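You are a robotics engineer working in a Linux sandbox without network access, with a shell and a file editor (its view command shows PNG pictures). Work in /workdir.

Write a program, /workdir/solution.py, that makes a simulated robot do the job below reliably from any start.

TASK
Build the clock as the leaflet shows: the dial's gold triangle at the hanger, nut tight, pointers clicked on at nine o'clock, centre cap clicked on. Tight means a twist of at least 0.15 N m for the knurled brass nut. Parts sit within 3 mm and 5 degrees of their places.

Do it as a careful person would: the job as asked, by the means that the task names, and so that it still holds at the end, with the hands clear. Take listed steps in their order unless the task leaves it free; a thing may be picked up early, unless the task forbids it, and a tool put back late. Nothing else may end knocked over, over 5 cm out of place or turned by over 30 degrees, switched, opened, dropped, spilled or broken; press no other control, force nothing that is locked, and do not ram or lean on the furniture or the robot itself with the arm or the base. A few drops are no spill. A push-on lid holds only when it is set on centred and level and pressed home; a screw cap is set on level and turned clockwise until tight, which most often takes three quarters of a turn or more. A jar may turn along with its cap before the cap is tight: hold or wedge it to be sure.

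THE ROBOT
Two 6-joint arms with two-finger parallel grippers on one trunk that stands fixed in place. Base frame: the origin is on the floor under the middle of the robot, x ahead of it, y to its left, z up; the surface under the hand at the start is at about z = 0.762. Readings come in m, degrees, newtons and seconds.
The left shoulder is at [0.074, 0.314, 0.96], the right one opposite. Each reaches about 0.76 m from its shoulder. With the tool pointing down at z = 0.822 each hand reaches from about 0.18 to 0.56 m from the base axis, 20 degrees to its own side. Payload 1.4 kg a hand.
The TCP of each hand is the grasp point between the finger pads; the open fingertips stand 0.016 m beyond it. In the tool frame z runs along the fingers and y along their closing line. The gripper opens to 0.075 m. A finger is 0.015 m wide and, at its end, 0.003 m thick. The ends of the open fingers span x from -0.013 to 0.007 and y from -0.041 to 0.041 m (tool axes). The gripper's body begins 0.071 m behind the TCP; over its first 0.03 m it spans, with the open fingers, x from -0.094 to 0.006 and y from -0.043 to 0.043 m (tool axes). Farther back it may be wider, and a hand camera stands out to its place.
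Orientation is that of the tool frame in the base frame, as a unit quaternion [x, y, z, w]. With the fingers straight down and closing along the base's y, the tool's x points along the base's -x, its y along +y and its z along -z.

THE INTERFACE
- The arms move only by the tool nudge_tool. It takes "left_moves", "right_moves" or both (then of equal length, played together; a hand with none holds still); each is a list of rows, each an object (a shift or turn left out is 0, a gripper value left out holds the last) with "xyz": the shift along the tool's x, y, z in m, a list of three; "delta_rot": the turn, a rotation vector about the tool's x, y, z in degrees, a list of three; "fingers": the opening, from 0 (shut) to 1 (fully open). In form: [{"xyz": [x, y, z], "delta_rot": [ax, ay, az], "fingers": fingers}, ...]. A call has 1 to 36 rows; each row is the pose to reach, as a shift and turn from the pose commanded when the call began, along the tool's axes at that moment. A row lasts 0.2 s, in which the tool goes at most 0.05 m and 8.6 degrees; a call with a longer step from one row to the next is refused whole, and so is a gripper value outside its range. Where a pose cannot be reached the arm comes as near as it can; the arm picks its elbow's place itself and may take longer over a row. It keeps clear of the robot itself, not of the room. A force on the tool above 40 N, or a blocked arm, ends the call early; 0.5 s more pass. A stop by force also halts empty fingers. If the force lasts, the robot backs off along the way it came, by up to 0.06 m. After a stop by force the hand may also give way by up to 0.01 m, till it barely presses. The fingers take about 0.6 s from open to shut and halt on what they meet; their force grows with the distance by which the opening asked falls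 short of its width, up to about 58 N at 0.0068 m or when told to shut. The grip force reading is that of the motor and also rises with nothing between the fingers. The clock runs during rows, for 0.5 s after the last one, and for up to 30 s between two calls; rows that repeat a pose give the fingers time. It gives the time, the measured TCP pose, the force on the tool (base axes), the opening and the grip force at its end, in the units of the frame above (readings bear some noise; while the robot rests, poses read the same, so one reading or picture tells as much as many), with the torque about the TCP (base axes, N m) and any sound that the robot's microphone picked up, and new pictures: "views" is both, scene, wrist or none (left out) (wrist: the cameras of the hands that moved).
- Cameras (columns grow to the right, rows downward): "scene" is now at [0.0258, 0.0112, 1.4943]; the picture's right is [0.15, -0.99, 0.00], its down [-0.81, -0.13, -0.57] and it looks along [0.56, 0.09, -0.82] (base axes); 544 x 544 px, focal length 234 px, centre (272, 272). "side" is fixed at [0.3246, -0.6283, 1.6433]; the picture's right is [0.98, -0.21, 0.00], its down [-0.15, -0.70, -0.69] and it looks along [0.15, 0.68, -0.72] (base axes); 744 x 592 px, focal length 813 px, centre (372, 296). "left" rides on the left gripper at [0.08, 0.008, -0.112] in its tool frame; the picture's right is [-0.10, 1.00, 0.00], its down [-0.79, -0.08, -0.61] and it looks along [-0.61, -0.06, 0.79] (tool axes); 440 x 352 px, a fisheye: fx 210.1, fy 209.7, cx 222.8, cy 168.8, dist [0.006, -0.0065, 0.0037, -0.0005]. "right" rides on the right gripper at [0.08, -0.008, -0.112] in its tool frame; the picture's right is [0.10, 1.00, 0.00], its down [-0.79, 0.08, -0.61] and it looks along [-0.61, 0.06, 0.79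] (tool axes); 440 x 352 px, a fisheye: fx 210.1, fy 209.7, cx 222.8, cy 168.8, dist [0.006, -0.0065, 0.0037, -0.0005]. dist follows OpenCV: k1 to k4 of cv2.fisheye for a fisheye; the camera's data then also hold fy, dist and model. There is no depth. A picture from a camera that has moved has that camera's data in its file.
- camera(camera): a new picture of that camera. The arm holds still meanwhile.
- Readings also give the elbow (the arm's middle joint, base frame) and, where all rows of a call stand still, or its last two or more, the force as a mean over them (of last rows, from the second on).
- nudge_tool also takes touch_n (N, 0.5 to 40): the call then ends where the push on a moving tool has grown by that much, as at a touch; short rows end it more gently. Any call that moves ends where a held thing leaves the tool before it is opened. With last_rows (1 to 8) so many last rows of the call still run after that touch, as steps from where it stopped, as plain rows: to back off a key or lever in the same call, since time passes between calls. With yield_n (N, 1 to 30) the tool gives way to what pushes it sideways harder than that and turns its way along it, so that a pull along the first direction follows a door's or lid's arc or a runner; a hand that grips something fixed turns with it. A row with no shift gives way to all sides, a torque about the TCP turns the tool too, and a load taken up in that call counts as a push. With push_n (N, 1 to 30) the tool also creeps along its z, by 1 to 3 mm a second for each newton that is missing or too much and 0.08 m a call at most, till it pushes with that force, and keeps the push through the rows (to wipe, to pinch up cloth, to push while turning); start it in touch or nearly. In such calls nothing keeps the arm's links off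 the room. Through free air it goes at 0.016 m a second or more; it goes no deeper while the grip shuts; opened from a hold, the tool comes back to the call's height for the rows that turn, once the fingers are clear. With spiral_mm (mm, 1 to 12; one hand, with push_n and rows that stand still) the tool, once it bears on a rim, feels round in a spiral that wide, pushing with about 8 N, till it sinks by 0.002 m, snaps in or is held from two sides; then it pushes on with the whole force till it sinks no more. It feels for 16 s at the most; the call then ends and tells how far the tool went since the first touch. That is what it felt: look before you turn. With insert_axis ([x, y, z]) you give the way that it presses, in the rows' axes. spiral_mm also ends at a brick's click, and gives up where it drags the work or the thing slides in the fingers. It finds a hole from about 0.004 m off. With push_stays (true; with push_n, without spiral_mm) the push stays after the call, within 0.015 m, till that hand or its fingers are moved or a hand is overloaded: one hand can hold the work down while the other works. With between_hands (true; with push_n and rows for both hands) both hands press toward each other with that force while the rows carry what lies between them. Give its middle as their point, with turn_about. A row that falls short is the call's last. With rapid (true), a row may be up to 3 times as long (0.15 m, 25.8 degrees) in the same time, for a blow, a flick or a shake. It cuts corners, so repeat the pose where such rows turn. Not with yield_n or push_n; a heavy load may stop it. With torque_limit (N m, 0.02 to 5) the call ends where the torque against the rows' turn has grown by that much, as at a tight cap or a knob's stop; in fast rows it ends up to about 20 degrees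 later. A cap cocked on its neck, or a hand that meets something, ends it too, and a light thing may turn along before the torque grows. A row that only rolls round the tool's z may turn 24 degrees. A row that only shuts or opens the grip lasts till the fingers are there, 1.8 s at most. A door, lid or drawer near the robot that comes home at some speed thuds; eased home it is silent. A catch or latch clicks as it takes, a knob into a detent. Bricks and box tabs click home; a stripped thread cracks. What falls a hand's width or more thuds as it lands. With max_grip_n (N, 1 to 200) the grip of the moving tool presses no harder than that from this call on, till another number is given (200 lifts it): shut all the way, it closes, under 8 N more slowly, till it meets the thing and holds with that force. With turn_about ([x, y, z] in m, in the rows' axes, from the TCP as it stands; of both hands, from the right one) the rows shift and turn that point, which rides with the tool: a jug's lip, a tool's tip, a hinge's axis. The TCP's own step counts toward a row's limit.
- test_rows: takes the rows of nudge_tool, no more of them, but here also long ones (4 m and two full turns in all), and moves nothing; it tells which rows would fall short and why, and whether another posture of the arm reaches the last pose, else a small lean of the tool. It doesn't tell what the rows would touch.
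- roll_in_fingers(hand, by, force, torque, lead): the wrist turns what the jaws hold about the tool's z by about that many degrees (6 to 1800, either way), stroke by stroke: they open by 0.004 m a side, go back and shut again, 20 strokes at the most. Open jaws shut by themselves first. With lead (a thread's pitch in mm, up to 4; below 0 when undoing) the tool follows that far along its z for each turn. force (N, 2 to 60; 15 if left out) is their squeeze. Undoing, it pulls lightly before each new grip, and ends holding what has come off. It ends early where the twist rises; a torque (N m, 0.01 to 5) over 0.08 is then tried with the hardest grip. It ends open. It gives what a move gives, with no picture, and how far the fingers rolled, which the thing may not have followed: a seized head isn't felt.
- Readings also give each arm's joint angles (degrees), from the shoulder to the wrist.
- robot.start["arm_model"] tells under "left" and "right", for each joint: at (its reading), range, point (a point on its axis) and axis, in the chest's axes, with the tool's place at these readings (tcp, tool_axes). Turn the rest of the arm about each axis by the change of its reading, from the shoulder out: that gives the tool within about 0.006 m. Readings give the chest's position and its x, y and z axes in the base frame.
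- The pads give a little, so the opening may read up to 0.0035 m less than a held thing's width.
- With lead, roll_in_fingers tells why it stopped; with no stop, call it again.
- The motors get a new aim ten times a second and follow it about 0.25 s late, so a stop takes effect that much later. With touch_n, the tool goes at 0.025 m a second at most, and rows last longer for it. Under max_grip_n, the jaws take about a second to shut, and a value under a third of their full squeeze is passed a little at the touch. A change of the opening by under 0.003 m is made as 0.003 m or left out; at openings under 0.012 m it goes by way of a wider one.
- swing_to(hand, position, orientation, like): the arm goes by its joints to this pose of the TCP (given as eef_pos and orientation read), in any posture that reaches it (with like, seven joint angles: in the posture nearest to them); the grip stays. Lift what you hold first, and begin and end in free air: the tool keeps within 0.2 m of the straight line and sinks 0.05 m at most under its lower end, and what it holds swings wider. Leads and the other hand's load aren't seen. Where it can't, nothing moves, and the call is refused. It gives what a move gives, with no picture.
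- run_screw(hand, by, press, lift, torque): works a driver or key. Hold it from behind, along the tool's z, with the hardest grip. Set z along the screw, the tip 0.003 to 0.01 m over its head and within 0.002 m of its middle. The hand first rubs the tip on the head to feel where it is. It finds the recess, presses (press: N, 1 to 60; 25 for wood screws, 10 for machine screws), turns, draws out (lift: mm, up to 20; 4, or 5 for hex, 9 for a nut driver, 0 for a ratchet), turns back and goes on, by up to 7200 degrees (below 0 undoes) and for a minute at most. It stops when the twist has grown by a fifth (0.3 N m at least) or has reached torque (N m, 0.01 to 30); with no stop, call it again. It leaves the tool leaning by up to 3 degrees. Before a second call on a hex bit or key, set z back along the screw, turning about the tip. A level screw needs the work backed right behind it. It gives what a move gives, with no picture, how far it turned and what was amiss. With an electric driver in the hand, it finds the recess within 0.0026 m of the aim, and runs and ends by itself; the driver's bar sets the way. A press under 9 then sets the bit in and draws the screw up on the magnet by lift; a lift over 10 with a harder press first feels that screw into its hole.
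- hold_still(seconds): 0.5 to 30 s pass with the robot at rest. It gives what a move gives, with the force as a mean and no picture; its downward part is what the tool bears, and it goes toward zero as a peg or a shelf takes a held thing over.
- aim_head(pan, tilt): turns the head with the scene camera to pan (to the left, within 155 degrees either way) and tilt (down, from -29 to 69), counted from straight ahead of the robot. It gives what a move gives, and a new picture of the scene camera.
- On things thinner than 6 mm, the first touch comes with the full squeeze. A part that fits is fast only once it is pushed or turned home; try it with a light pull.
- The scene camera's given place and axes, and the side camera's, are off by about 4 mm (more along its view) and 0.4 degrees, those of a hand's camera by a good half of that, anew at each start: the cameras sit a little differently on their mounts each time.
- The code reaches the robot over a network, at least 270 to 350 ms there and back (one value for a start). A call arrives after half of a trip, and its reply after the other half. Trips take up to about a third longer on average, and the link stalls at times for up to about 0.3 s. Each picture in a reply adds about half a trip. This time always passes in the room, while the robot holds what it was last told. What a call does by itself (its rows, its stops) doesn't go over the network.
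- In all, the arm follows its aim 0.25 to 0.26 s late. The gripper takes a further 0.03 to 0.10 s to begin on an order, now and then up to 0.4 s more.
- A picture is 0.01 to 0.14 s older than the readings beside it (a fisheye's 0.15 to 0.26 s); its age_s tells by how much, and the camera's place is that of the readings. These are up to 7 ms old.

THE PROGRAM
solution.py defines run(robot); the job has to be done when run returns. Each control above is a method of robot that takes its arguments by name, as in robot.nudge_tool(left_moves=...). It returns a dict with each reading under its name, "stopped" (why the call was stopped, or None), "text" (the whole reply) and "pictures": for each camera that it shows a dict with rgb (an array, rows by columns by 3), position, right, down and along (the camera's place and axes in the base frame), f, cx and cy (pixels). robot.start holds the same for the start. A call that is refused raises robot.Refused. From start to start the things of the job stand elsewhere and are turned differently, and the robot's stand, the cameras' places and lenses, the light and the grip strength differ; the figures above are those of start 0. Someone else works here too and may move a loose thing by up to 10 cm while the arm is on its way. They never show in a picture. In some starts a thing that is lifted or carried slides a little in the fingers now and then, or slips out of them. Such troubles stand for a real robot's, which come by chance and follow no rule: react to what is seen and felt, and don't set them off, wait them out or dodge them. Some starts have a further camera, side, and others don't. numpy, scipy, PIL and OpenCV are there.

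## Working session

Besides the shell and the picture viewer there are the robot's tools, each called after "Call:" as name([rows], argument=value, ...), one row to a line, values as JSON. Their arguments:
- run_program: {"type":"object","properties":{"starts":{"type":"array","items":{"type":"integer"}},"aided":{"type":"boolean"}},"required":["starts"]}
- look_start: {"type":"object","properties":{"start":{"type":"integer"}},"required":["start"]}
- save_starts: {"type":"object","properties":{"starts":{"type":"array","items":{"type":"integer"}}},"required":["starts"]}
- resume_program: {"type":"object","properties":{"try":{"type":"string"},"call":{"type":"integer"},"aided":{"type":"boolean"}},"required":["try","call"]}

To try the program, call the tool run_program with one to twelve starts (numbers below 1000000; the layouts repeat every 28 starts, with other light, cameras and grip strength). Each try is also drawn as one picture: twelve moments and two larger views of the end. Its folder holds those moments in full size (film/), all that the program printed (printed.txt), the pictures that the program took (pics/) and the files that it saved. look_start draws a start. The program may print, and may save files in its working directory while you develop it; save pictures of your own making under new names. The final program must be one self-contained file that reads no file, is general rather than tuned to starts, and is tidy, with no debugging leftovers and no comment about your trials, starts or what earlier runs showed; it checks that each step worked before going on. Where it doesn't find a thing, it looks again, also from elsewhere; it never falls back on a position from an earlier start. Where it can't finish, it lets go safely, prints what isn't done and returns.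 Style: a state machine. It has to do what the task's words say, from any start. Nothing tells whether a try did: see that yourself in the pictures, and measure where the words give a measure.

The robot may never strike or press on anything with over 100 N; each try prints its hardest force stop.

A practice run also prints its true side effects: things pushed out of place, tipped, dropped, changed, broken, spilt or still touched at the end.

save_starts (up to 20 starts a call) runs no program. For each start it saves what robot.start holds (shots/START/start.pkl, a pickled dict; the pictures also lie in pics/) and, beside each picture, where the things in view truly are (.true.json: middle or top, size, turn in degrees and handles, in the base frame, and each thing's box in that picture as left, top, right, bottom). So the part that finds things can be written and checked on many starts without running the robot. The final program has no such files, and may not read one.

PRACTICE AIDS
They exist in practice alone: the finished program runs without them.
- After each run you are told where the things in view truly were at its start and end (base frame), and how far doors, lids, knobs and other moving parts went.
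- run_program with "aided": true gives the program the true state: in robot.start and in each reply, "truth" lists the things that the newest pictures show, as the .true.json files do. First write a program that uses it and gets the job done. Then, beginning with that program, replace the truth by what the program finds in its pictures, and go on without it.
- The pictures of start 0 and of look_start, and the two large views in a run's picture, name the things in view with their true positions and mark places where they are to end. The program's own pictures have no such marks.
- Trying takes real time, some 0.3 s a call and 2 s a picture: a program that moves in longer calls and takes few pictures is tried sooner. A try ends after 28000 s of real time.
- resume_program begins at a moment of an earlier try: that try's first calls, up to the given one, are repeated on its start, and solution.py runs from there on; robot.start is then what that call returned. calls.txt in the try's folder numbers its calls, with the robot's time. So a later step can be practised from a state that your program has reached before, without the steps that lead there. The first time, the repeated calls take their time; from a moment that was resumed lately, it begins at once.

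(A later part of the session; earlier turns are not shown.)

Call:
run_program(starts=[0,1,2,3,4,5,6,7,8], aided=true)

```text
start 0: the program ran to its end; ended at 1081 s after 724 calls; force stops 0; side effects: none; picture: runs/041_start0/film.png
truly, at the start (base frame, m): black rubber spacer middle [0.555, 0.325, 0.759], turned -104.0 degrees; poured clock dial middle [0.547, 0.461, 0.797], turned -34.0 degrees; brass washer middle [0.463, 0.348, 0.758], turned -104.0 degrees; knurled brass nut middle [0.583, -0.049, 0.761], turned -92.0 degrees; short hour pointer middle [0.579, -0.172, 0.76], turned -92.0 degrees; long minute pointer middle [0.491, -0.152, 0.76], turned -92.0 degrees; brass centre cap middle [0.488, -0.046, 0.762], turned -92.0 degrees; gold bottle lid middle [0.293, -0.501, 0.778], turned to 0.0 degrees (shut 0.0, open 150.0); gold bottle cap middle [0.293, -0.511, 0.778], turned 2.0 degrees; berry bottle lid middle [0.193, -0.505, 0.778], turned to 0.0 degrees (shut 0.0, open 150.0); berry bottle cap middle [0.194, -0.515, 0.778], turned 6.0 degrees; gold paint bottle middle [0.295, -0.555, 0.778], turned 2.0 degrees; copper jar cap middle [0.14, -0.514, 0.787], turned 2.0 degrees; berry paint bottle middle [0.199, -0.558, 0.778], turned 6.0 degrees; copper paint jar middle [0.142, -0.558, 0.787], turned 2.0 degrees; gold stir stick middle [0.261, -0.669, 0.831], turned -83.0 degrees
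truly, at the end (base frame, m): black rubber spacer middle [0.566, 0.326, 0.759], turned -101.0 degrees; poured clock dial middle [0.554, 0.462, 0.797], turned -32.0 degrees; brass washer middle [0.493, 0.294, 0.741], turned -109.0 degrees; knurled brass nut middle [0.585, -0.05, 0.761], turned -92.0 degrees; short hour pointer middle [0.58, -0.173, 0.76], turned -92.0 degrees; long minute pointer middle [0.493, -0.152, 0.76], turned -92.0 degrees; brass centre cap middle [0.429, 0.313, 0.746], turned 44.0 degrees; gold bottle lid middle [0.293, -0.501, 0.778], turned to 0.0 degrees (shut 0.0, open 150.0); gold bottle cap middle [0.293, -0.511, 0.778], turned 2.0 degrees; berry bottle lid middle [0.193, -0.505, 0.778], turned to 0.0 degrees (shut 0.0, open 150.0); berry bottle cap middle [0.194, -0.515, 0.778], turned 6.0 degrees; gold paint bottle middle [0.295, -0.555, 0.778], turned 2.0 degrees; copper jar cap middle [0.14, -0.514, 0.787], turned 2.0 degrees; berry paint bottle middle [0.199, -0.558, 0.778], turned 6.0 degrees; copper paint jar middle [0.142, -0.558, 0.787], turned 2.0 degrees; gold stir stick middle [0.261, -0.669, 0.831], turned -83.0 degrees
truly, parts that move: gold bottle lid turns from 0 (shut) to 150 (open) degrees: 0 at the start, 0 to 0 on the way, 0 at the end; berry bottle lid turns from 0 (shut) to 150 (open) degrees: 0 at the start, 0 to 0 on the way, 0 at the end
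drop washer ('C', -0.03, 0.13, 0, 0.1)
washer: emulated drop
washer: the left hand does not settle in its place
washer: the left hand does not settle in its place
washer: the left hand does not settle in its place
GAVE UP washer
drop cap ('B', 0, 0, 85, 0.05)
cap: emulated drop
cap: the left hand does not settle in its place
drop cap ('C', -0.06, 0.11, 30, 0.1)
cap: emulated drop
cap: it cannot be found
cap: the left hand does not settle in its place
cap: the left hand does not settle in its place
GAVE UP cap
Not done: the cap is not fitted.
END call 724 pics 344 real 1460 cpu 64

start 1: the program ran to its end; ended at 1074 s after 589 calls; force stops 0; side effects: none; picture: runs/041_start1/film.png
truly, at the start (base frame, m): black rubber spacer middle [0.561, 0.167, 0.759], turned -103.0 degrees; poured clock dial middle [0.552, 0.303, 0.797], turned -33.0 degrees; brass washer middle [0.469, 0.189, 0.758], turned -103.0 degrees; knurled brass nut middle [0.592, -0.217, 0.761], turned -85.0 degrees; short hour pointer middle [0.602, -0.34, 0.76], turned -85.0 degrees; long minute pointer middle [0.513, -0.329, 0.76], turned -85.0 degrees; brass centre cap middle [0.498, -0.225, 0.762], turned -85.0 degrees; gold bottle lid middle [0.293, -0.701, 0.778], turned to 0.0 degrees (shut 0.0, open 150.0); berry bottle lid middle [0.193, -0.705, 0.778], turned to 0.0 degrees (shut 0.0, open 150.0); gold bottle cap middle [0.293, -0.711, 0.778], turned 2.0 degrees; berry bottle cap middle [0.194, -0.715, 0.778], turned 6.0 degrees; copper jar cap middle [0.14, -0.714, 0.787], turned 2.0 degrees; violet bottle lid middle [0.089, -0.705, 0.778], turned to 0.0 degrees (shut 0.0, open 150.0); violet bottle cap middle [0.09, -0.715, 0.778], turned 4.0 degrees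; gold paint bottle middle [0.295, -0.755, 0.778], turned 2.0 degrees; berry paint bottle middle [0.199, -0.758, 0.778], turned 6.0 degrees
truly, at the end (base frame, m): black rubber spacer middle [0.561, 0.167, 0.759], turned -103.0 degrees; poured clock dial middle [0.552, 0.303, 0.797], turned -33.0 degrees; brass washer middle [0.469, 0.189, 0.758], turned -103.0 degrees; knurled brass nut middle [0.592, -0.217, 0.761], turned -85.0 degrees; short hour pointer middle [0.529, -0.156, 0.742], turned -138.0 degrees; long minute pointer middle [0.512, -0.329, 0.76], turned -85.0 degrees; brass centre cap middle [0.402, -0.211, 0.746], turned -46.0 degrees; gold bottle lid middle [0.293, -0.701, 0.778], turned to 0.0 degrees (shut 0.0, open 150.0); gold bottle cap middle [0.293, -0.711, 0.778], turned 2.0 degrees; berry bottle lid middle [0.193, -0.705, 0.778], turned to 0.0 degrees (shut 0.0, open 150.0); berry bottle cap middle [0.194, -0.715, 0.778], turned 6.0 degrees; copper jar cap middle [0.14, -0.714, 0.787], turned 2.0 degrees; violet bottle lid middle [0.089, -0.705, 0.778], turned to 0.0 degrees (shut 0.0, open 150.0); gold paint bottle middle [0.295, -0.755, 0.778], turned 2.0 degrees; violet bottle cap middle [0.09, -0.715, 0.778], turned 4.0 degrees; berry paint bottle middle [0.199, -0.758, 0.778], turned 6.0 degrees
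truly, parts that move: gold bottle lid turns from 0 (shut) to 150 (open) degrees: 0 at the start, 0 to 0 on the way, 0 at the end; berry bottle lid turns from 0 (shut) to 150 (open) degrees: 0 at the start, 0 to 0 on the way, 0 at the end; violet bottle lid turns from 0 (shut) to 150 (open) degrees: 0 at the start, 0 to 0 on the way, 0 at the end; teal bottle lid turns from 0 (shut) to 150 (open) degrees: 0 at the start, 0 to 0 on the way, 0 at the end; medium pump slides from 0 (shut) to 18 (open) mm: -0 at the start, -0 to -0 on the way, -0 at the end
drop hour pointer ('B', 0, 0.03, 85, 0.05)
hour pointer: emulated drop
drop hour pointer ('C', -0.03, 0.12, 0, 0.1)
hour pointer: emulated drop
hour pointer: it cannot be found
hour pointer: it cannot be found
hour pointer: it cannot be found
GAVE UP hour pointer
drop cap ('C', -0.02, 0.1, 0, 0.14)
cap: emulated drop
cap: the right hand does not settle in its place
cap: the right hand does not settle in its place
cap: the left hand does not settle in its place
GAVE UP cap
Not done: the cap is not fitted.
END call 589 pics 284 real 1070 cpu 215

start 2: the program ran to its end; ended at 895 s after 575 calls; force stops 0; side effects: none; picture: runs/041_start2/film.png
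truly, at the start (base frame, m): black rubber spacer middle [0.569, 0.214, 0.759], turned -96.0 degrees; poured clock dial middle [0.542, 0.347, 0.797], turned -26.0 degrees; brass washer middle [0.474, 0.223, 0.758], turned -96.0 degrees; knurled brass nut middle [0.6, -0.179, 0.761], turned -91.0 degrees; short hour pointer middle [0.598, -0.302, 0.76], turned -91.0 degrees; long minute pointer middle [0.51, -0.282, 0.76], turned -91.0 degrees; brass centre cap middle [0.505, -0.177, 0.762], turned -91.0 degrees; gold bottle lid middle [0.293, -0.651, 0.778], turned to 0.0 degrees (shut 0.0, open 150.0); gold bottle cap middle [0.293, -0.661, 0.778], turned 2.0 degrees; berry bottle lid middle [0.193, -0.655, 0.778], turned to 0.0 degrees (shut 0.0, open 150.0); berry bottle cap middle [0.194, -0.665, 0.778], turned 6.0 degrees; copper jar cap middle [0.14, -0.664, 0.787], turned 2.0 degrees; gold paint bottle middle [0.295, -0.705, 0.778], turned 2.0 degrees; berry paint bottle middle [0.199, -0.708, 0.778], turned 6.0 degrees; violet bottle lid middle [0.089, -0.655, 0.778], turned to 0.0 degrees (shut 0.0, open 150.0); violet bottle cap middle [0.09, -0.665, 0.778], turned 4.0 degrees
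truly, at the end (base frame, m): black rubber spacer middle [0.569, 0.214, 0.759], turned -96.0 degrees; poured clock dial middle [0.542, 0.347, 0.797], turned -26.0 degrees; brass washer middle [0.474, 0.223, 0.758], turned -96.0 degrees; knurled brass nut middle [0.604, -0.177, 0.761], turned -91.0 degrees; short hour pointer middle [0.601, -0.3, 0.76], turned -91.0 degrees; long minute pointer middle [0.6, -0.239, 0.752], turned -37.0 degrees; brass centre cap middle [0.566, -0.125, 0.745], turned 34.0 degrees; gold bottle lid middle [0.293, -0.651, 0.778], turned to 0.0 degrees (shut 0.0, open 150.0); berry bottle lid middle [0.193, -0.655, 0.778], turned to 0.0 degrees (shut 0.0, open 150.0); gold bottle cap middle [0.293, -0.661, 0.778], turned 2.0 degrees; berry bottle cap middle [0.194, -0.665, 0.778], turned 6.0 degrees; copper jar cap middle [0.14, -0.664, 0.787], turned 2.0 degrees; violet bottle lid middle [0.089, -0.655, 0.778], turned to 0.0 degrees (shut 0.0, open 150.0); gold paint bottle middle [0.295, -0.705, 0.778], turned 2.0 degrees; violet bottle cap middle [0.09, -0.665, 0.778], turned 4.0 degrees; berry paint bottle middle [0.199, -0.708, 0.778], turned 6.0 degrees
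truly, parts that move: gold bottle lid turns from 0 (shut) to 150 (open) degrees: 0 at the start, 0 to 0 on the way, 0 at the end; berry bottle lid turns from 0 (shut) to 150 (open) degrees: 0 at the start, 0 to 0 on the way, 0 at the end; violet bottle lid turns from 0 (shut) to 150 (open) degrees: 0 at the start, 0 to 0 on the way, 0 at the end; teal bottle lid turns from 0 (shut) to 150 (open) degrees: 0 at the start, 0 to 0 on the way, 0 at the end; medium pump slides from 0 (shut) to 18 (open) mm: -0 at the start, -0 to -0 on the way, -0 at the end
drop minute pointer ('B', 0, 0.03, 85, 0.05)
minute pointer: emulated drop
minute pointer: the right hand does not settle in its place
minute pointer: the right hand does not settle in its place
minute pointer: the right hand does not settle in its place
GAVE UP minute pointer
drop cap ('B', 0, 0.02, 85, 0.05)
cap: emulated drop
cap: the right hand does not settle in its place
cap: the right hand does not settle in its place
cap: the right hand does not settle in its place
GAVE UP cap
Not done: the cap is not fitted.
END call 575 pics 275 real 1441 cpu 98

start 3: the program ran to its end; ended at 536 s after 315 calls; force stops 0; side effects: none; picture: runs/041_start3/film.png
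truly, at the start (base frame, m): black rubber spacer middle [0.559, 0.249, 0.759], turned -98.0 degrees; poured clock dial middle [0.537, 0.383, 0.797], turned -28.0 degrees; brass washer middle [0.465, 0.262, 0.758], turned -98.0 degrees; knurled brass nut middle [0.588, -0.121, 0.761], turned -87.0 degrees; short hour pointer middle [0.595, -0.244, 0.76], turned -87.0 degrees; long minute pointer middle [0.506, -0.231, 0.76], turned -87.0 degrees; brass centre cap middle [0.494, -0.127, 0.762], turned -87.0 degrees; gold bottle lid middle [0.293, -0.601, 0.778], turned to 0.0 degrees (shut 0.0, open 150.0); gold bottle cap middle [0.293, -0.611, 0.778], turned 2.0 degrees; berry bottle lid middle [0.193, -0.605, 0.778], turned to 0.0 degrees (shut 0.0, open 150.0); berry bottle cap middle [0.194, -0.615, 0.778], turned 6.0 degrees; copper jar cap middle [0.14, -0.614, 0.787], turned 2.0 degrees; gold paint bottle middle [0.295, -0.655, 0.778], turned 2.0 degrees; berry paint bottle middle [0.199, -0.658, 0.778], turned 6.0 degrees; violet bottle lid middle [0.089, -0.605, 0.778], turned to 0.0 degrees (shut 0.0, open 150.0); violet bottle cap middle [0.09, -0.615, 0.778], turned 4.0 degrees
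truly, at the end (base frame, m): black rubber spacer middle [0.559, 0.249, 0.759], turned -98.0 degrees; poured clock dial middle [0.537, 0.383, 0.797], turned -28.0 degrees; brass washer middle [0.465, 0.262, 0.758], turned -98.0 degrees; knurled brass nut middle [0.53, 0.06, 0.838], turned -79.0 degrees; short hour pointer middle [0.595, -0.249, 0.757], turned -177.0 degrees; long minute pointer middle [0.506, -0.231, 0.76], turned -87.0 degrees; brass centre cap middle [0.493, -0.127, 0.762], turned -87.0 degrees; gold bottle lid middle [0.293, -0.601, 0.778], turned to 0.0 degrees (shut 0.0, open 150.0); gold bottle cap middle [0.293, -0.611, 0.778], turned 2.0 degrees; berry bottle lid middle [0.193, -0.605, 0.778], turned to 0.0 degrees (shut 0.0, open 150.0); berry bottle cap middle [0.194, -0.615, 0.778], turned 6.0 degrees; copper jar cap middle [0.14, -0.614, 0.787], turned 2.0 degrees; gold paint bottle middle [0.295, -0.655, 0.778], turned 2.0 degrees; berry paint bottle middle [0.199, -0.658, 0.778], turned 6.0 degrees; violet bottle lid middle [0.089, -0.605, 0.778], turned to 0.0 degrees (shut 0.0, open 150.0); violet bottle cap middle [0.09, -0.615, 0.778], turned 4.0 degrees
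truly, parts that move: gold bottle lid turns from 0 (shut) to 150 (open) degrees: 0 at the start, 0 to 0 on the way, 0 at the end; berry bottle lid turns from 0 (shut) to 150 (open) degrees: 0 at the start, 0 to 0 on the way, 0 at the end; violet bottle lid turns from 0 (shut) to 150 (open) degrees: 0 at the start, 0 to 0 on the way, 0 at the end; medium pump slides from 0 (shut) to 18 (open) mm: -0 at the start, -0 to -0 on the way, -0 at the end
drop hour pointer ('B', 0.04, -0.05, 0, 0.06)
hour pointer: emulated drop
hour pointer: the right hand does not settle in its place
hour pointer: the fingers closed to 0 mm
hour pointer: the fingers closed to 0 mm
GAVE UP hour pointer
drop nut ('B', 0, 0.02, 85, 0.05)
nut: emulated drop
drop nut ('C', -0.05, 0.12, 0, 0.1)
nut: emulated drop
The clock is built.
END call 315 pics 141 real 612 cpu 76

start 4: the program ran to its end; ended at 396 s after 266 calls; force stops 0; side effects: none; picture: runs/041_start4/film.png
truly, at the start (base frame, m): black rubber spacer middle [0.601, 0.278, 0.759], turned -68.0 degrees; poured clock dial middle [0.516, 0.384, 0.797], turned 2.0 degrees; brass washer middle [0.513, 0.242, 0.758], turned -68.0 degrees; knurled brass nut middle [0.588, -0.144, 0.761], turned -99.0 degrees; short hour pointer middle [0.568, -0.265, 0.76], turned -99.0 degrees; long minute pointer middle [0.484, -0.233, 0.76], turned -99.0 degrees; brass centre cap middle [0.494, -0.128, 0.762], turned -99.0 degrees; gold bottle lid middle [0.293, -0.601, 0.778], turned to 0.0 degrees (shut 0.0, open 150.0); gold bottle cap middle [0.293, -0.611, 0.778], turned 2.0 degrees; berry bottle lid middle [0.193, -0.605, 0.778], turned to 0.0 degrees (shut 0.0, open 150.0); berry bottle cap middle [0.194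, -0.615, 0.778], turned 6.0 degrees; copper jar cap middle [0.14, -0.614, 0.787], turned 2.0 degrees; gold paint bottle middle [0.295, -0.655, 0.778], turned 2.0 degrees; berry paint bottle middle [0.199, -0.658, 0.778], turned 6.0 degrees; violet bottle lid middle [0.089, -0.605, 0.778], turned to 0.0 degrees (shut 0.0, open 150.0); copper paint jar middle [0.142, -0.658, 0.787], turned 2.0 degrees
truly, at the end (base frame, m): black rubber spacer middle [0.601, 0.278, 0.759], turned -68.0 degrees; poured clock dial middle [0.516, 0.384, 0.797], turned 2.0 degrees; brass washer middle [0.513, 0.242, 0.758], turned -68.0 degrees; knurled brass nut middle [0.587, -0.144, 0.761], turned -99.0 degrees; short hour pointer middle [0.568, -0.266, 0.76], turned -99.0 degrees; long minute pointer middle [0.483, -0.234, 0.76], turned -99.0 degrees; brass centre cap middle [0.452, -0.054, 0.746], turned -110.0 degrees; gold bottle lid middle [0.293, -0.601, 0.778], turned to 0.0 degrees (shut 0.0, open 150.0); berry bottle lid middle [0.193, -0.605, 0.778], turned to 0.0 degrees (shut 0.0, open 150.0); gold bottle cap middle [0.293, -0.611, 0.778], turned 2.0 degrees; berry bottle cap middle [0.194, -0.615, 0.778], turned 6.0 degrees; copper jar cap middle [0.14, -0.614, 0.787], turned 2.0 degrees; gold paint bottle middle [0.295, -0.655, 0.778], turned 2.0 degrees; berry paint bottle middle [0.199, -0.658, 0.778], turned 6.0 degrees; violet bottle lid middle [0.089, -0.605, 0.778], turned to 0.0 degrees (shut 0.0, open 150.0); violet bottle cap middle [0.09, -0.615, 0.778], turned 4.0 degrees
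truly, parts that move: gold bottle lid turns from 0 (shut) to 150 (open) degrees: 0 at the start, 0 to 0 on the way, 0 at the end; berry bottle lid turns from 0 (shut) to 150 (open) degrees: 0 at the start, 0 to 0 on the way, 0 at the end; violet bottle lid turns from 0 (shut) to 150 (open) degrees: 0 at the start, 0 to 0 on the way, 0 at the end; teal bottle lid turns from 0 (shut) to 150 (open) degrees: 0 at the start, 0 to 0 on the way, 0 at the end
drop cap ('C', -0.06, 0.12, 85, 0.05)
cap: emulated drop
cap: the right hand does not settle in its place
cap: the clock does not show in the right camera
cap: the fingers closed to 0 mm
GAVE UP cap
Not done: the cap is not fitted.
END call 266 pics 127 real 321 cpu 21

start 5: the program ran to its end; ended at 1140 s after 739 calls; force stops 0; side effects: none; picture: runs/041_start5/film.png
truly, at the start (base frame, m): black rubber spacer middle [0.568, 0.238, 0.759], turned -98.0 degrees; poured clock dial middle [0.546, 0.372, 0.797], turned -28.0 degrees; brass washer middle [0.474, 0.251, 0.758], turned -98.0 degrees; knurled brass nut middle [0.574, -0.105, 0.761], turned -82.0 degrees; short hour pointer middle [0.59, -0.227, 0.76], turned -82.0 degrees; long minute pointer middle [0.5, -0.221, 0.76], turned -82.0 degrees; brass centre cap middle [0.48, -0.117, 0.762], turned -82.0 degrees; gold bottle lid middle [0.293, -0.601, 0.778], turned to 0.0 degrees (shut 0.0, open 150.0); gold bottle cap middle [0.293, -0.611, 0.778], turned 2.0 degrees; berry bottle lid middle [0.193, -0.605, 0.778], turned to 0.0 degrees (shut 0.0, open 150.0); berry bottle cap middle [0.194, -0.615, 0.778], turned 6.0 degrees; copper jar cap middle [0.14, -0.614, 0.787], turned 2.0 degrees; gold paint bottle middle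 [0.295, -0.655, 0.778], turned 2.0 degrees; berry paint bottle middle [0.199, -0.658, 0.778], turned 6.0 degrees; violet bottle lid middle [0.089, -0.605, 0.778], turned to 0.0 degrees (shut 0.0, open 150.0); copper paint jar middle [0.142, -0.658, 0.787], turned 2.0 degrees
truly, at the end (base frame, m): black rubber spacer middle [0.53, 0.06, 0.82], turned -72.0 degrees; poured clock dial middle [0.545, 0.372, 0.797], turned -29.0 degrees; brass washer middle [0.472, 0.252, 0.758], turned -99.0 degrees; knurled brass nut middle [0.575, -0.104, 0.761], turned -82.0 degrees; short hour pointer middle [0.602, -0.226, 0.756], turned -82.0 degrees; long minute pointer middle [0.558, 0.06, 0.851], turned -91.0 degrees; brass centre cap middle [0.48, -0.117, 0.762], turned -82.0 degrees; gold bottle lid middle [0.293, -0.601, 0.778], turned to 0.0 degrees (shut 0.0, open 150.0); gold bottle cap middle [0.293, -0.611, 0.778], turned 2.0 degrees; berry bottle lid middle [0.193, -0.605, 0.778], turned to 0.0 degrees (shut 0.0, open 150.0); berry bottle cap middle [0.194, -0.615, 0.778], turned 6.0 degrees; copper jar cap middle [0.14, -0.614, 0.787], turned 2.0 degrees; gold paint bottle middle [0.295, -0.655, 0.778], turned 2.0 degrees; berry paint bottle middle [0.199, -0.658, 0.778], turned 6.0 degrees; violet bottle lid middle [0.089, -0.605, 0.778], turned to 0.0 degrees (shut 0.0, open 150.0); violet bottle cap middle [0.09, -0.615, 0.778], turned 4.0 degrees
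truly, parts that move: gold bottle lid turns from 0 (shut) to 150 (open) degrees: 0 at the start, 0 to 0 on the way, 0 at the end; berry bottle lid turns from 0 (shut) to 150 (open) degrees: 0 at the start, 0 to 0 on the way, 0 at the end; violet bottle lid turns from 0 (shut) to 150 (open) degrees: 0 at the start, 0 to 0 on the way, 0 at the end
drop spacer ('C', -0.03, 0.12, 0, 0.1)
spacer: emulated drop
drop minute pointer ('B', -0.03, -0.015, 10, 0.08)
minute pointer: emulated drop
minute pointer: the fingers closed to 0 mm
drop minute pointer ('B', 0.03, -0.04, 0, 0.12)
minute pointer: emulated drop
minute pointer: the right hand does not settle in its place
minute pointer: the right hand does not settle in its place
The clock is built.
END call 739 pics 346 real 1409 cpu 137

start 6: the program ran to its end; ended at 768 s after 473 calls; force stops 0; side effects: none; picture: runs/041_start6/film.png
truly, at the start (base frame, m): black rubber spacer middle [0.572, 0.233, 0.759], turned -100.0 degrees; poured clock dial middle [0.554, 0.368, 0.797], turned -30.0 degrees; brass washer middle [0.478, 0.249, 0.758], turned -100.0 degrees; knurled brass nut middle [0.588, -0.136, 0.761], turned -98.0 degrees; short hour pointer middle [0.571, -0.258, 0.76], turned -98.0 degrees; long minute pointer middle [0.486, -0.227, 0.76], turned -98.0 degrees; brass centre cap middle [0.494, -0.122, 0.762], turned -98.0 degrees; gold bottle lid middle [0.293, -0.601, 0.778], turned to 0.0 degrees (shut 0.0, open 150.0); gold bottle cap middle [0.293, -0.611, 0.778], turned 2.0 degrees; berry bottle lid middle [0.193, -0.605, 0.778], turned to 0.0 degrees (shut 0.0, open 150.0); berry bottle cap middle [0.194, -0.615, 0.778], turned 6.0 degrees; copper jar cap middle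 [0.14, -0.614, 0.787], turned 2.0 degrees; gold paint bottle middle [0.295, -0.655, 0.778], turned 2.0 degrees; berry paint bottle middle [0.199, -0.658, 0.778], turned 6.0 degrees; violet bottle lid middle [0.089, -0.605, 0.778], turned to 0.0 degrees (shut 0.0, open 150.0); copper paint jar middle [0.142, -0.658, 0.787], turned 2.0 degrees
truly, at the end (base frame, m): black rubber spacer middle [0.53, 0.06, 0.82], turned -120.0 degrees; poured clock dial middle [0.53, 0.059, 0.825], turned -93.0 degrees; brass washer middle [0.53, 0.06, 0.829], turned -119.0 degrees; knurled brass nut middle [0.587, -0.136, 0.761], turned -98.0 degrees; short hour pointer middle [0.571, -0.258, 0.76], turned -98.0 degrees; long minute pointer middle [0.485, -0.227, 0.76], turned -98.0 degrees; brass centre cap middle [0.534, -0.032, 0.745], turned -91.0 degrees; gold bottle lid middle [0.293, -0.601, 0.778], turned to 0.0 degrees (shut 0.0, open 150.0); gold bottle cap middle [0.293, -0.611, 0.778], turned 2.0 degrees; berry bottle lid middle [0.193, -0.605, 0.778], turned to 0.0 degrees (shut 0.0, open 150.0); berry bottle cap middle [0.194, -0.615, 0.778], turned 6.0 degrees; copper jar cap middle [0.14, -0.614, 0.787], turned 2.0 degrees; gold paint bottle middle [0.295, -0.655, 0.778], turned 2.0 degrees; berry paint bottle middle [0.199, -0.658, 0.778], turned 6.0 degrees; violet bottle lid middle [0.089, -0.605, 0.778], turned to 0.0 degrees (shut 0.0, open 150.0); violet bottle cap middle [0.09, -0.615, 0.778], turned 4.0 degrees
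truly, parts that move: gold bottle lid turns from 0 (shut) to 150 (open) degrees: 0 at the start, 0 to 0 on the way, 0 at the end; berry bottle lid turns from 0 (shut) to 150 (open) degrees: 0 at the start, 0 to 0 on the way, 0 at the end; violet bottle lid turns from 0 (shut) to 150 (open) degrees: 0 at the start, 0 to 0 on the way, 0 at the end; teal bottle lid turns from 0 (shut) to 150 (open) degrees: 0 at the start, 0 to 0 on the way, 0 at the end
drop washer ('C', -0.03, 0.04, 0, 0.05)
washer: emulated drop
washer: stopped in row 3 (left hand): the held thing left the tool; the commanded pose is now the measured one
drop cap ('C', 0, 0.095, 0, 0.14)
cap: emulated drop
cap: it cannot be found
cap: neither hand can get at it
cap: it cannot be found
GAVE UP cap
Not done: the cap is not fitted.
END call 472 pics 207 real 742 cpu 44

start 7: the program ran to its end; ended at 515 s after 341 calls; force stops 0; side effects: none; picture: runs/041_start7/film.png
truly, at the start (base frame, m): black rubber spacer middle [0.577, 0.246, 0.759], turned -85.0 degrees; poured clock dial middle [0.525, 0.371, 0.797], turned -15.0 degrees; brass washer middle [0.483, 0.237, 0.758], turned -85.0 degrees; knurled brass nut middle [0.6, -0.108, 0.761], turned -95.0 degrees; short hour pointer middle [0.591, -0.231, 0.76], turned -95.0 degrees; long minute pointer middle [0.504, -0.206, 0.76], turned -95.0 degrees; brass centre cap middle [0.506, -0.1, 0.762], turned -95.0 degrees; gold bottle lid middle [0.293, -0.601, 0.778], turned to 0.0 degrees (shut 0.0, open 150.0); gold bottle cap middle [0.293, -0.611, 0.778], turned 2.0 degrees; berry bottle lid middle [0.193, -0.605, 0.778], turned to 0.0 degrees (shut 0.0, open 150.0); berry bottle cap middle [0.194, -0.615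, 0.778], turned 6.0 degrees; copper jar cap middle [0.14, -0.614, 0.787], turned 2.0 degrees; gold paint bottle middle [0.295, -0.655, 0.778], turned 2.0 degrees; berry paint bottle middle [0.199, -0.658, 0.778], turned 6.0 degrees; violet bottle lid middle [0.089, -0.605, 0.778], turned to 0.0 degrees (shut 0.0, open 150.0); copper paint jar middle [0.142, -0.658, 0.787], turned 2.0 degrees
truly, at the end (base frame, m): black rubber spacer middle [0.577, 0.246, 0.759], turned -84.0 degrees; poured clock dial middle [0.628, 0.326, 0.751], turned -26.0 degrees; brass washer middle [0.482, 0.236, 0.758], turned -84.0 degrees; knurled brass nut middle [0.6, -0.109, 0.761], turned -95.0 degrees; short hour pointer middle [0.591, -0.231, 0.76], turned -94.0 degrees; long minute pointer middle [0.495, -0.028, 0.743], turned -77.0 degrees; brass centre cap middle [0.506, -0.101, 0.762], turned -95.0 degrees; gold bottle lid middle [0.293, -0.601, 0.778], turned to 0.0 degrees (shut 0.0, open 150.0); berry bottle lid middle [0.193, -0.605, 0.778], turned to 0.0 degrees (shut 0.0, open 150.0); gold bottle cap middle [0.293, -0.611, 0.778], turned 2.0 degrees; berry bottle cap middle [0.194, -0.615, 0.778], turned 6.0 degrees; copper jar cap middle [0.14, -0.614, 0.787], turned 2.0 degrees; gold paint bottle middle [0.295, -0.655, 0.778], turned 2.0 degrees; berry paint bottle middle [0.199, -0.658, 0.778], turned 6.0 degrees; violet bottle lid middle [0.089, -0.605, 0.778], turned to 0.0 degrees (shut 0.0, open 150.0); violet bottle cap middle [0.09, -0.615, 0.778], turned 4.0 degrees
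truly, parts that move: gold bottle lid turns from 0 (shut) to 150 (open) degrees: 0 at the start, 0 to 0 on the way, 0 at the end; berry bottle lid turns from 0 (shut) to 150 (open) degrees: 0 at the start, 0 to 0 on the way, 0 at the end; violet bottle lid turns from 0 (shut) to 150 (open) degrees: 0 at the start, 0 to 0 on the way, 0 at the end; teal bottle lid turns from 0 (shut) to 150 (open) degrees: 0 at the start, 0 to 0 on the way, 0 at the end
minute pointer: stopped in row 9 (right hand): the held thing left the tool; the commanded pose is now the measured one
minute pointer: the right hand does not settle in its place
minute pointer: the right hand does not settle in its place
minute pointer: the right hand does not settle in its place
GAVE UP minute pointer
dial: emulated drop
dial: the dial does not show in the left camera
dial: the dial does not show in the left camera
dial: the dial does not show in the left camera
GAVE UP dial
Not done: the dial is not fitted.
END call 340 pics 157 real 529 cpu 50

start 8: the program ran to its end; ended at 560 s after 333 calls; force stops 0; side effects: none; picture: runs/041_start8/film.png
truly, at the start (base frame, m): black rubber spacer middle [0.576, 0.269, 0.759], turned -94.0 degrees; poured clock dial middle [0.544, 0.401, 0.797], turned -24.0 degrees; brass washer middle [0.481, 0.275, 0.758], turned -94.0 degrees; knurled brass nut middle [0.573, -0.062, 0.761], turned -88.0 degrees; short hour pointer middle [0.576, -0.185, 0.76], turned -88.0 degrees; long minute pointer middle [0.487, -0.169, 0.76], turned -88.0 degrees; brass centre cap middle [0.478, -0.064, 0.762], turned -88.0 degrees; clean stir stick middle [0.577, -0.443, 0.839], turned -69.0 degrees; clean stir stick middle [0.604, -0.411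, 0.839], turned 171.0 degrees; hands board middle [0.525, -0.138, 0.751], turned -88.0 degrees; stick pot middle [0.6, -0.435, 0.804], turned 0.0 degrees; clean stir stick middle [0.619, -0.451, 0.839], turned 48.0 degrees; gold bottle lid middle [0.293, -0.551, 0.778], turned to 0.0 degrees (shut 0.0, open 150.0); gold bottle cap middle [0.293, -0.561, 0.778], turned 2.0 degrees; gold paint bottle middle [0.295, -0.605, 0.778], turned 2.0 degrees; berry bottle cap middle [0.194, -0.565, 0.778], turned 6.0 degrees
truly, at the end (base frame, m): black rubber spacer middle [0.576, 0.269, 0.759], turned -94.0 degrees; poured clock dial middle [0.544, 0.401, 0.797], turned -24.0 degrees; brass washer middle [0.481, 0.275, 0.758], turned -94.0 degrees; knurled brass nut middle [0.572, -0.063, 0.761], turned -88.0 degrees; short hour pointer middle [0.453, 0.342, 0.751], turned -34.0 degrees; long minute pointer middle [0.487, -0.171, 0.76], turned -88.0 degrees; brass centre cap middle [0.477, -0.066, 0.762], turned -88.0 degrees; gold bottle lid middle [0.293, -0.551, 0.778], turned to 0.0 degrees (shut 0.0, open 150.0); gold bottle cap middle [0.293, -0.561, 0.778], turned 2.0 degrees; berry bottle lid middle [0.193, -0.555, 0.778], turned to 0.0 degrees (shut 0.0, open 150.0); berry bottle cap middle [0.194, -0.565, 0.778], turned 6.0 degrees; copper jar cap middle [0.14, -0.564, 0.787], turned 2.0 degrees; gold paint bottle middle [0.295, -0.605, 0.778], turned 2.0 degrees; berry paint bottle middle [0.199, -0.608, 0.778], turned 6.0 degrees; copper paint jar middle [0.142, -0.608, 0.787], turned 2.0 degrees; violet bottle lid middle [0.089, -0.555, 0.778], turned to 0.0 degrees (shut 0.0, open 150.0)
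truly, parts that move: gold bottle lid turns from 0 (shut) to 150 (open) degrees: 0 at the start, 0 to 0 on the way, 0 at the end; violet bottle lid turns from 0 (shut) to 150 (open) degrees: 0 at the start, 0 to 0 on the way, 0 at the end; berry bottle lid turns from 0 (shut) to 150 (open) degrees: 0 at the start, 0 to 0 on the way, 0 at the end; teal bottle lid turns from 0 (shut) to 150 (open) degrees: 0 at the start, 0 to 0 on the way, 0 at the end; medium pump slides from 0 (shut) to 18 (open) mm: -0 at the start, -0 to -0 on the way, -0 at the end
drop hour pointer ('C', -0.06, 0.13, 85, 0.05)
hour pointer: emulated drop
hour pointer: the left hand does not settle in its place
hour pointer: the left hand does not settle in its place
hour pointer: the fingers closed to 0 mm
GAVE UP hour pointer
Not done: the hour pointer is not fitted.
END call 333 pics 155 real 639 cpu 63
```

```bash
cd /workdir && ls && ls runs | tail -15 && wc -l src/*
```

```text
__pycache__
bench.py
build.sh
bun.py
bundle.py
clock.py
clock030.py
clock031.py
clock036.py
clock037.py
clock040.py
clock041.py
core.py
crop.py
dev.py
e_rub.py
e_tmp.py
ed.py
ex.py
kin.py
lost.py
mock.py
models.py
mont.py
off.py
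pics
reach.py
reach2.py
reach3.py
reach4.py
runs
shots
sol_bench.py
sol_dev031.py
sol_dev036.py
sol_dev037.py
solution.py
src
src_v028
src_v030
src_v031
src_v036
src_v037
src_v040
src_v041
start0
t1.py
t10.py
t11.py
t12.py
t13.py
t14.py
t15.py
t16.py
t17.py
t18.py
t19.py
t2.py
t20.py
t21.py
t22.py
t23.py
t24.py
t25.py
t26.py
t27.py
t28.py
t29.py
t3.py
t30.py
t31.py
t32.py
t33.py
t34.py
t35.py
t36.py
t37.py
t38.py
t39.py
t4.py
t40.py
t41.py
t42.py
t43.py
t44.py
t5.py
t50.py
t51.py
t52.py
t53.py
t6.py
t7.py
t8.py
t9.py
trk.py
trk_old.py
v
vis.py
040_start118
040_start119
040_start120
040_start121
040_start122
040_start123
041_start0
041_start1
041_start2
041_start3
041_start4
041_start5
041_start6
041_start7
041_start8
   119 src/01_geometry.py
   136 src/02_solids.py
   304 src/03_pictures.py
    64 src/04_survey.py
   261 src/05_arm.py
   179 src/06_world.py
    87 src/07_parts.py
   606 src/08_job.py
   435 src/09_job2.py
  2191 total
```

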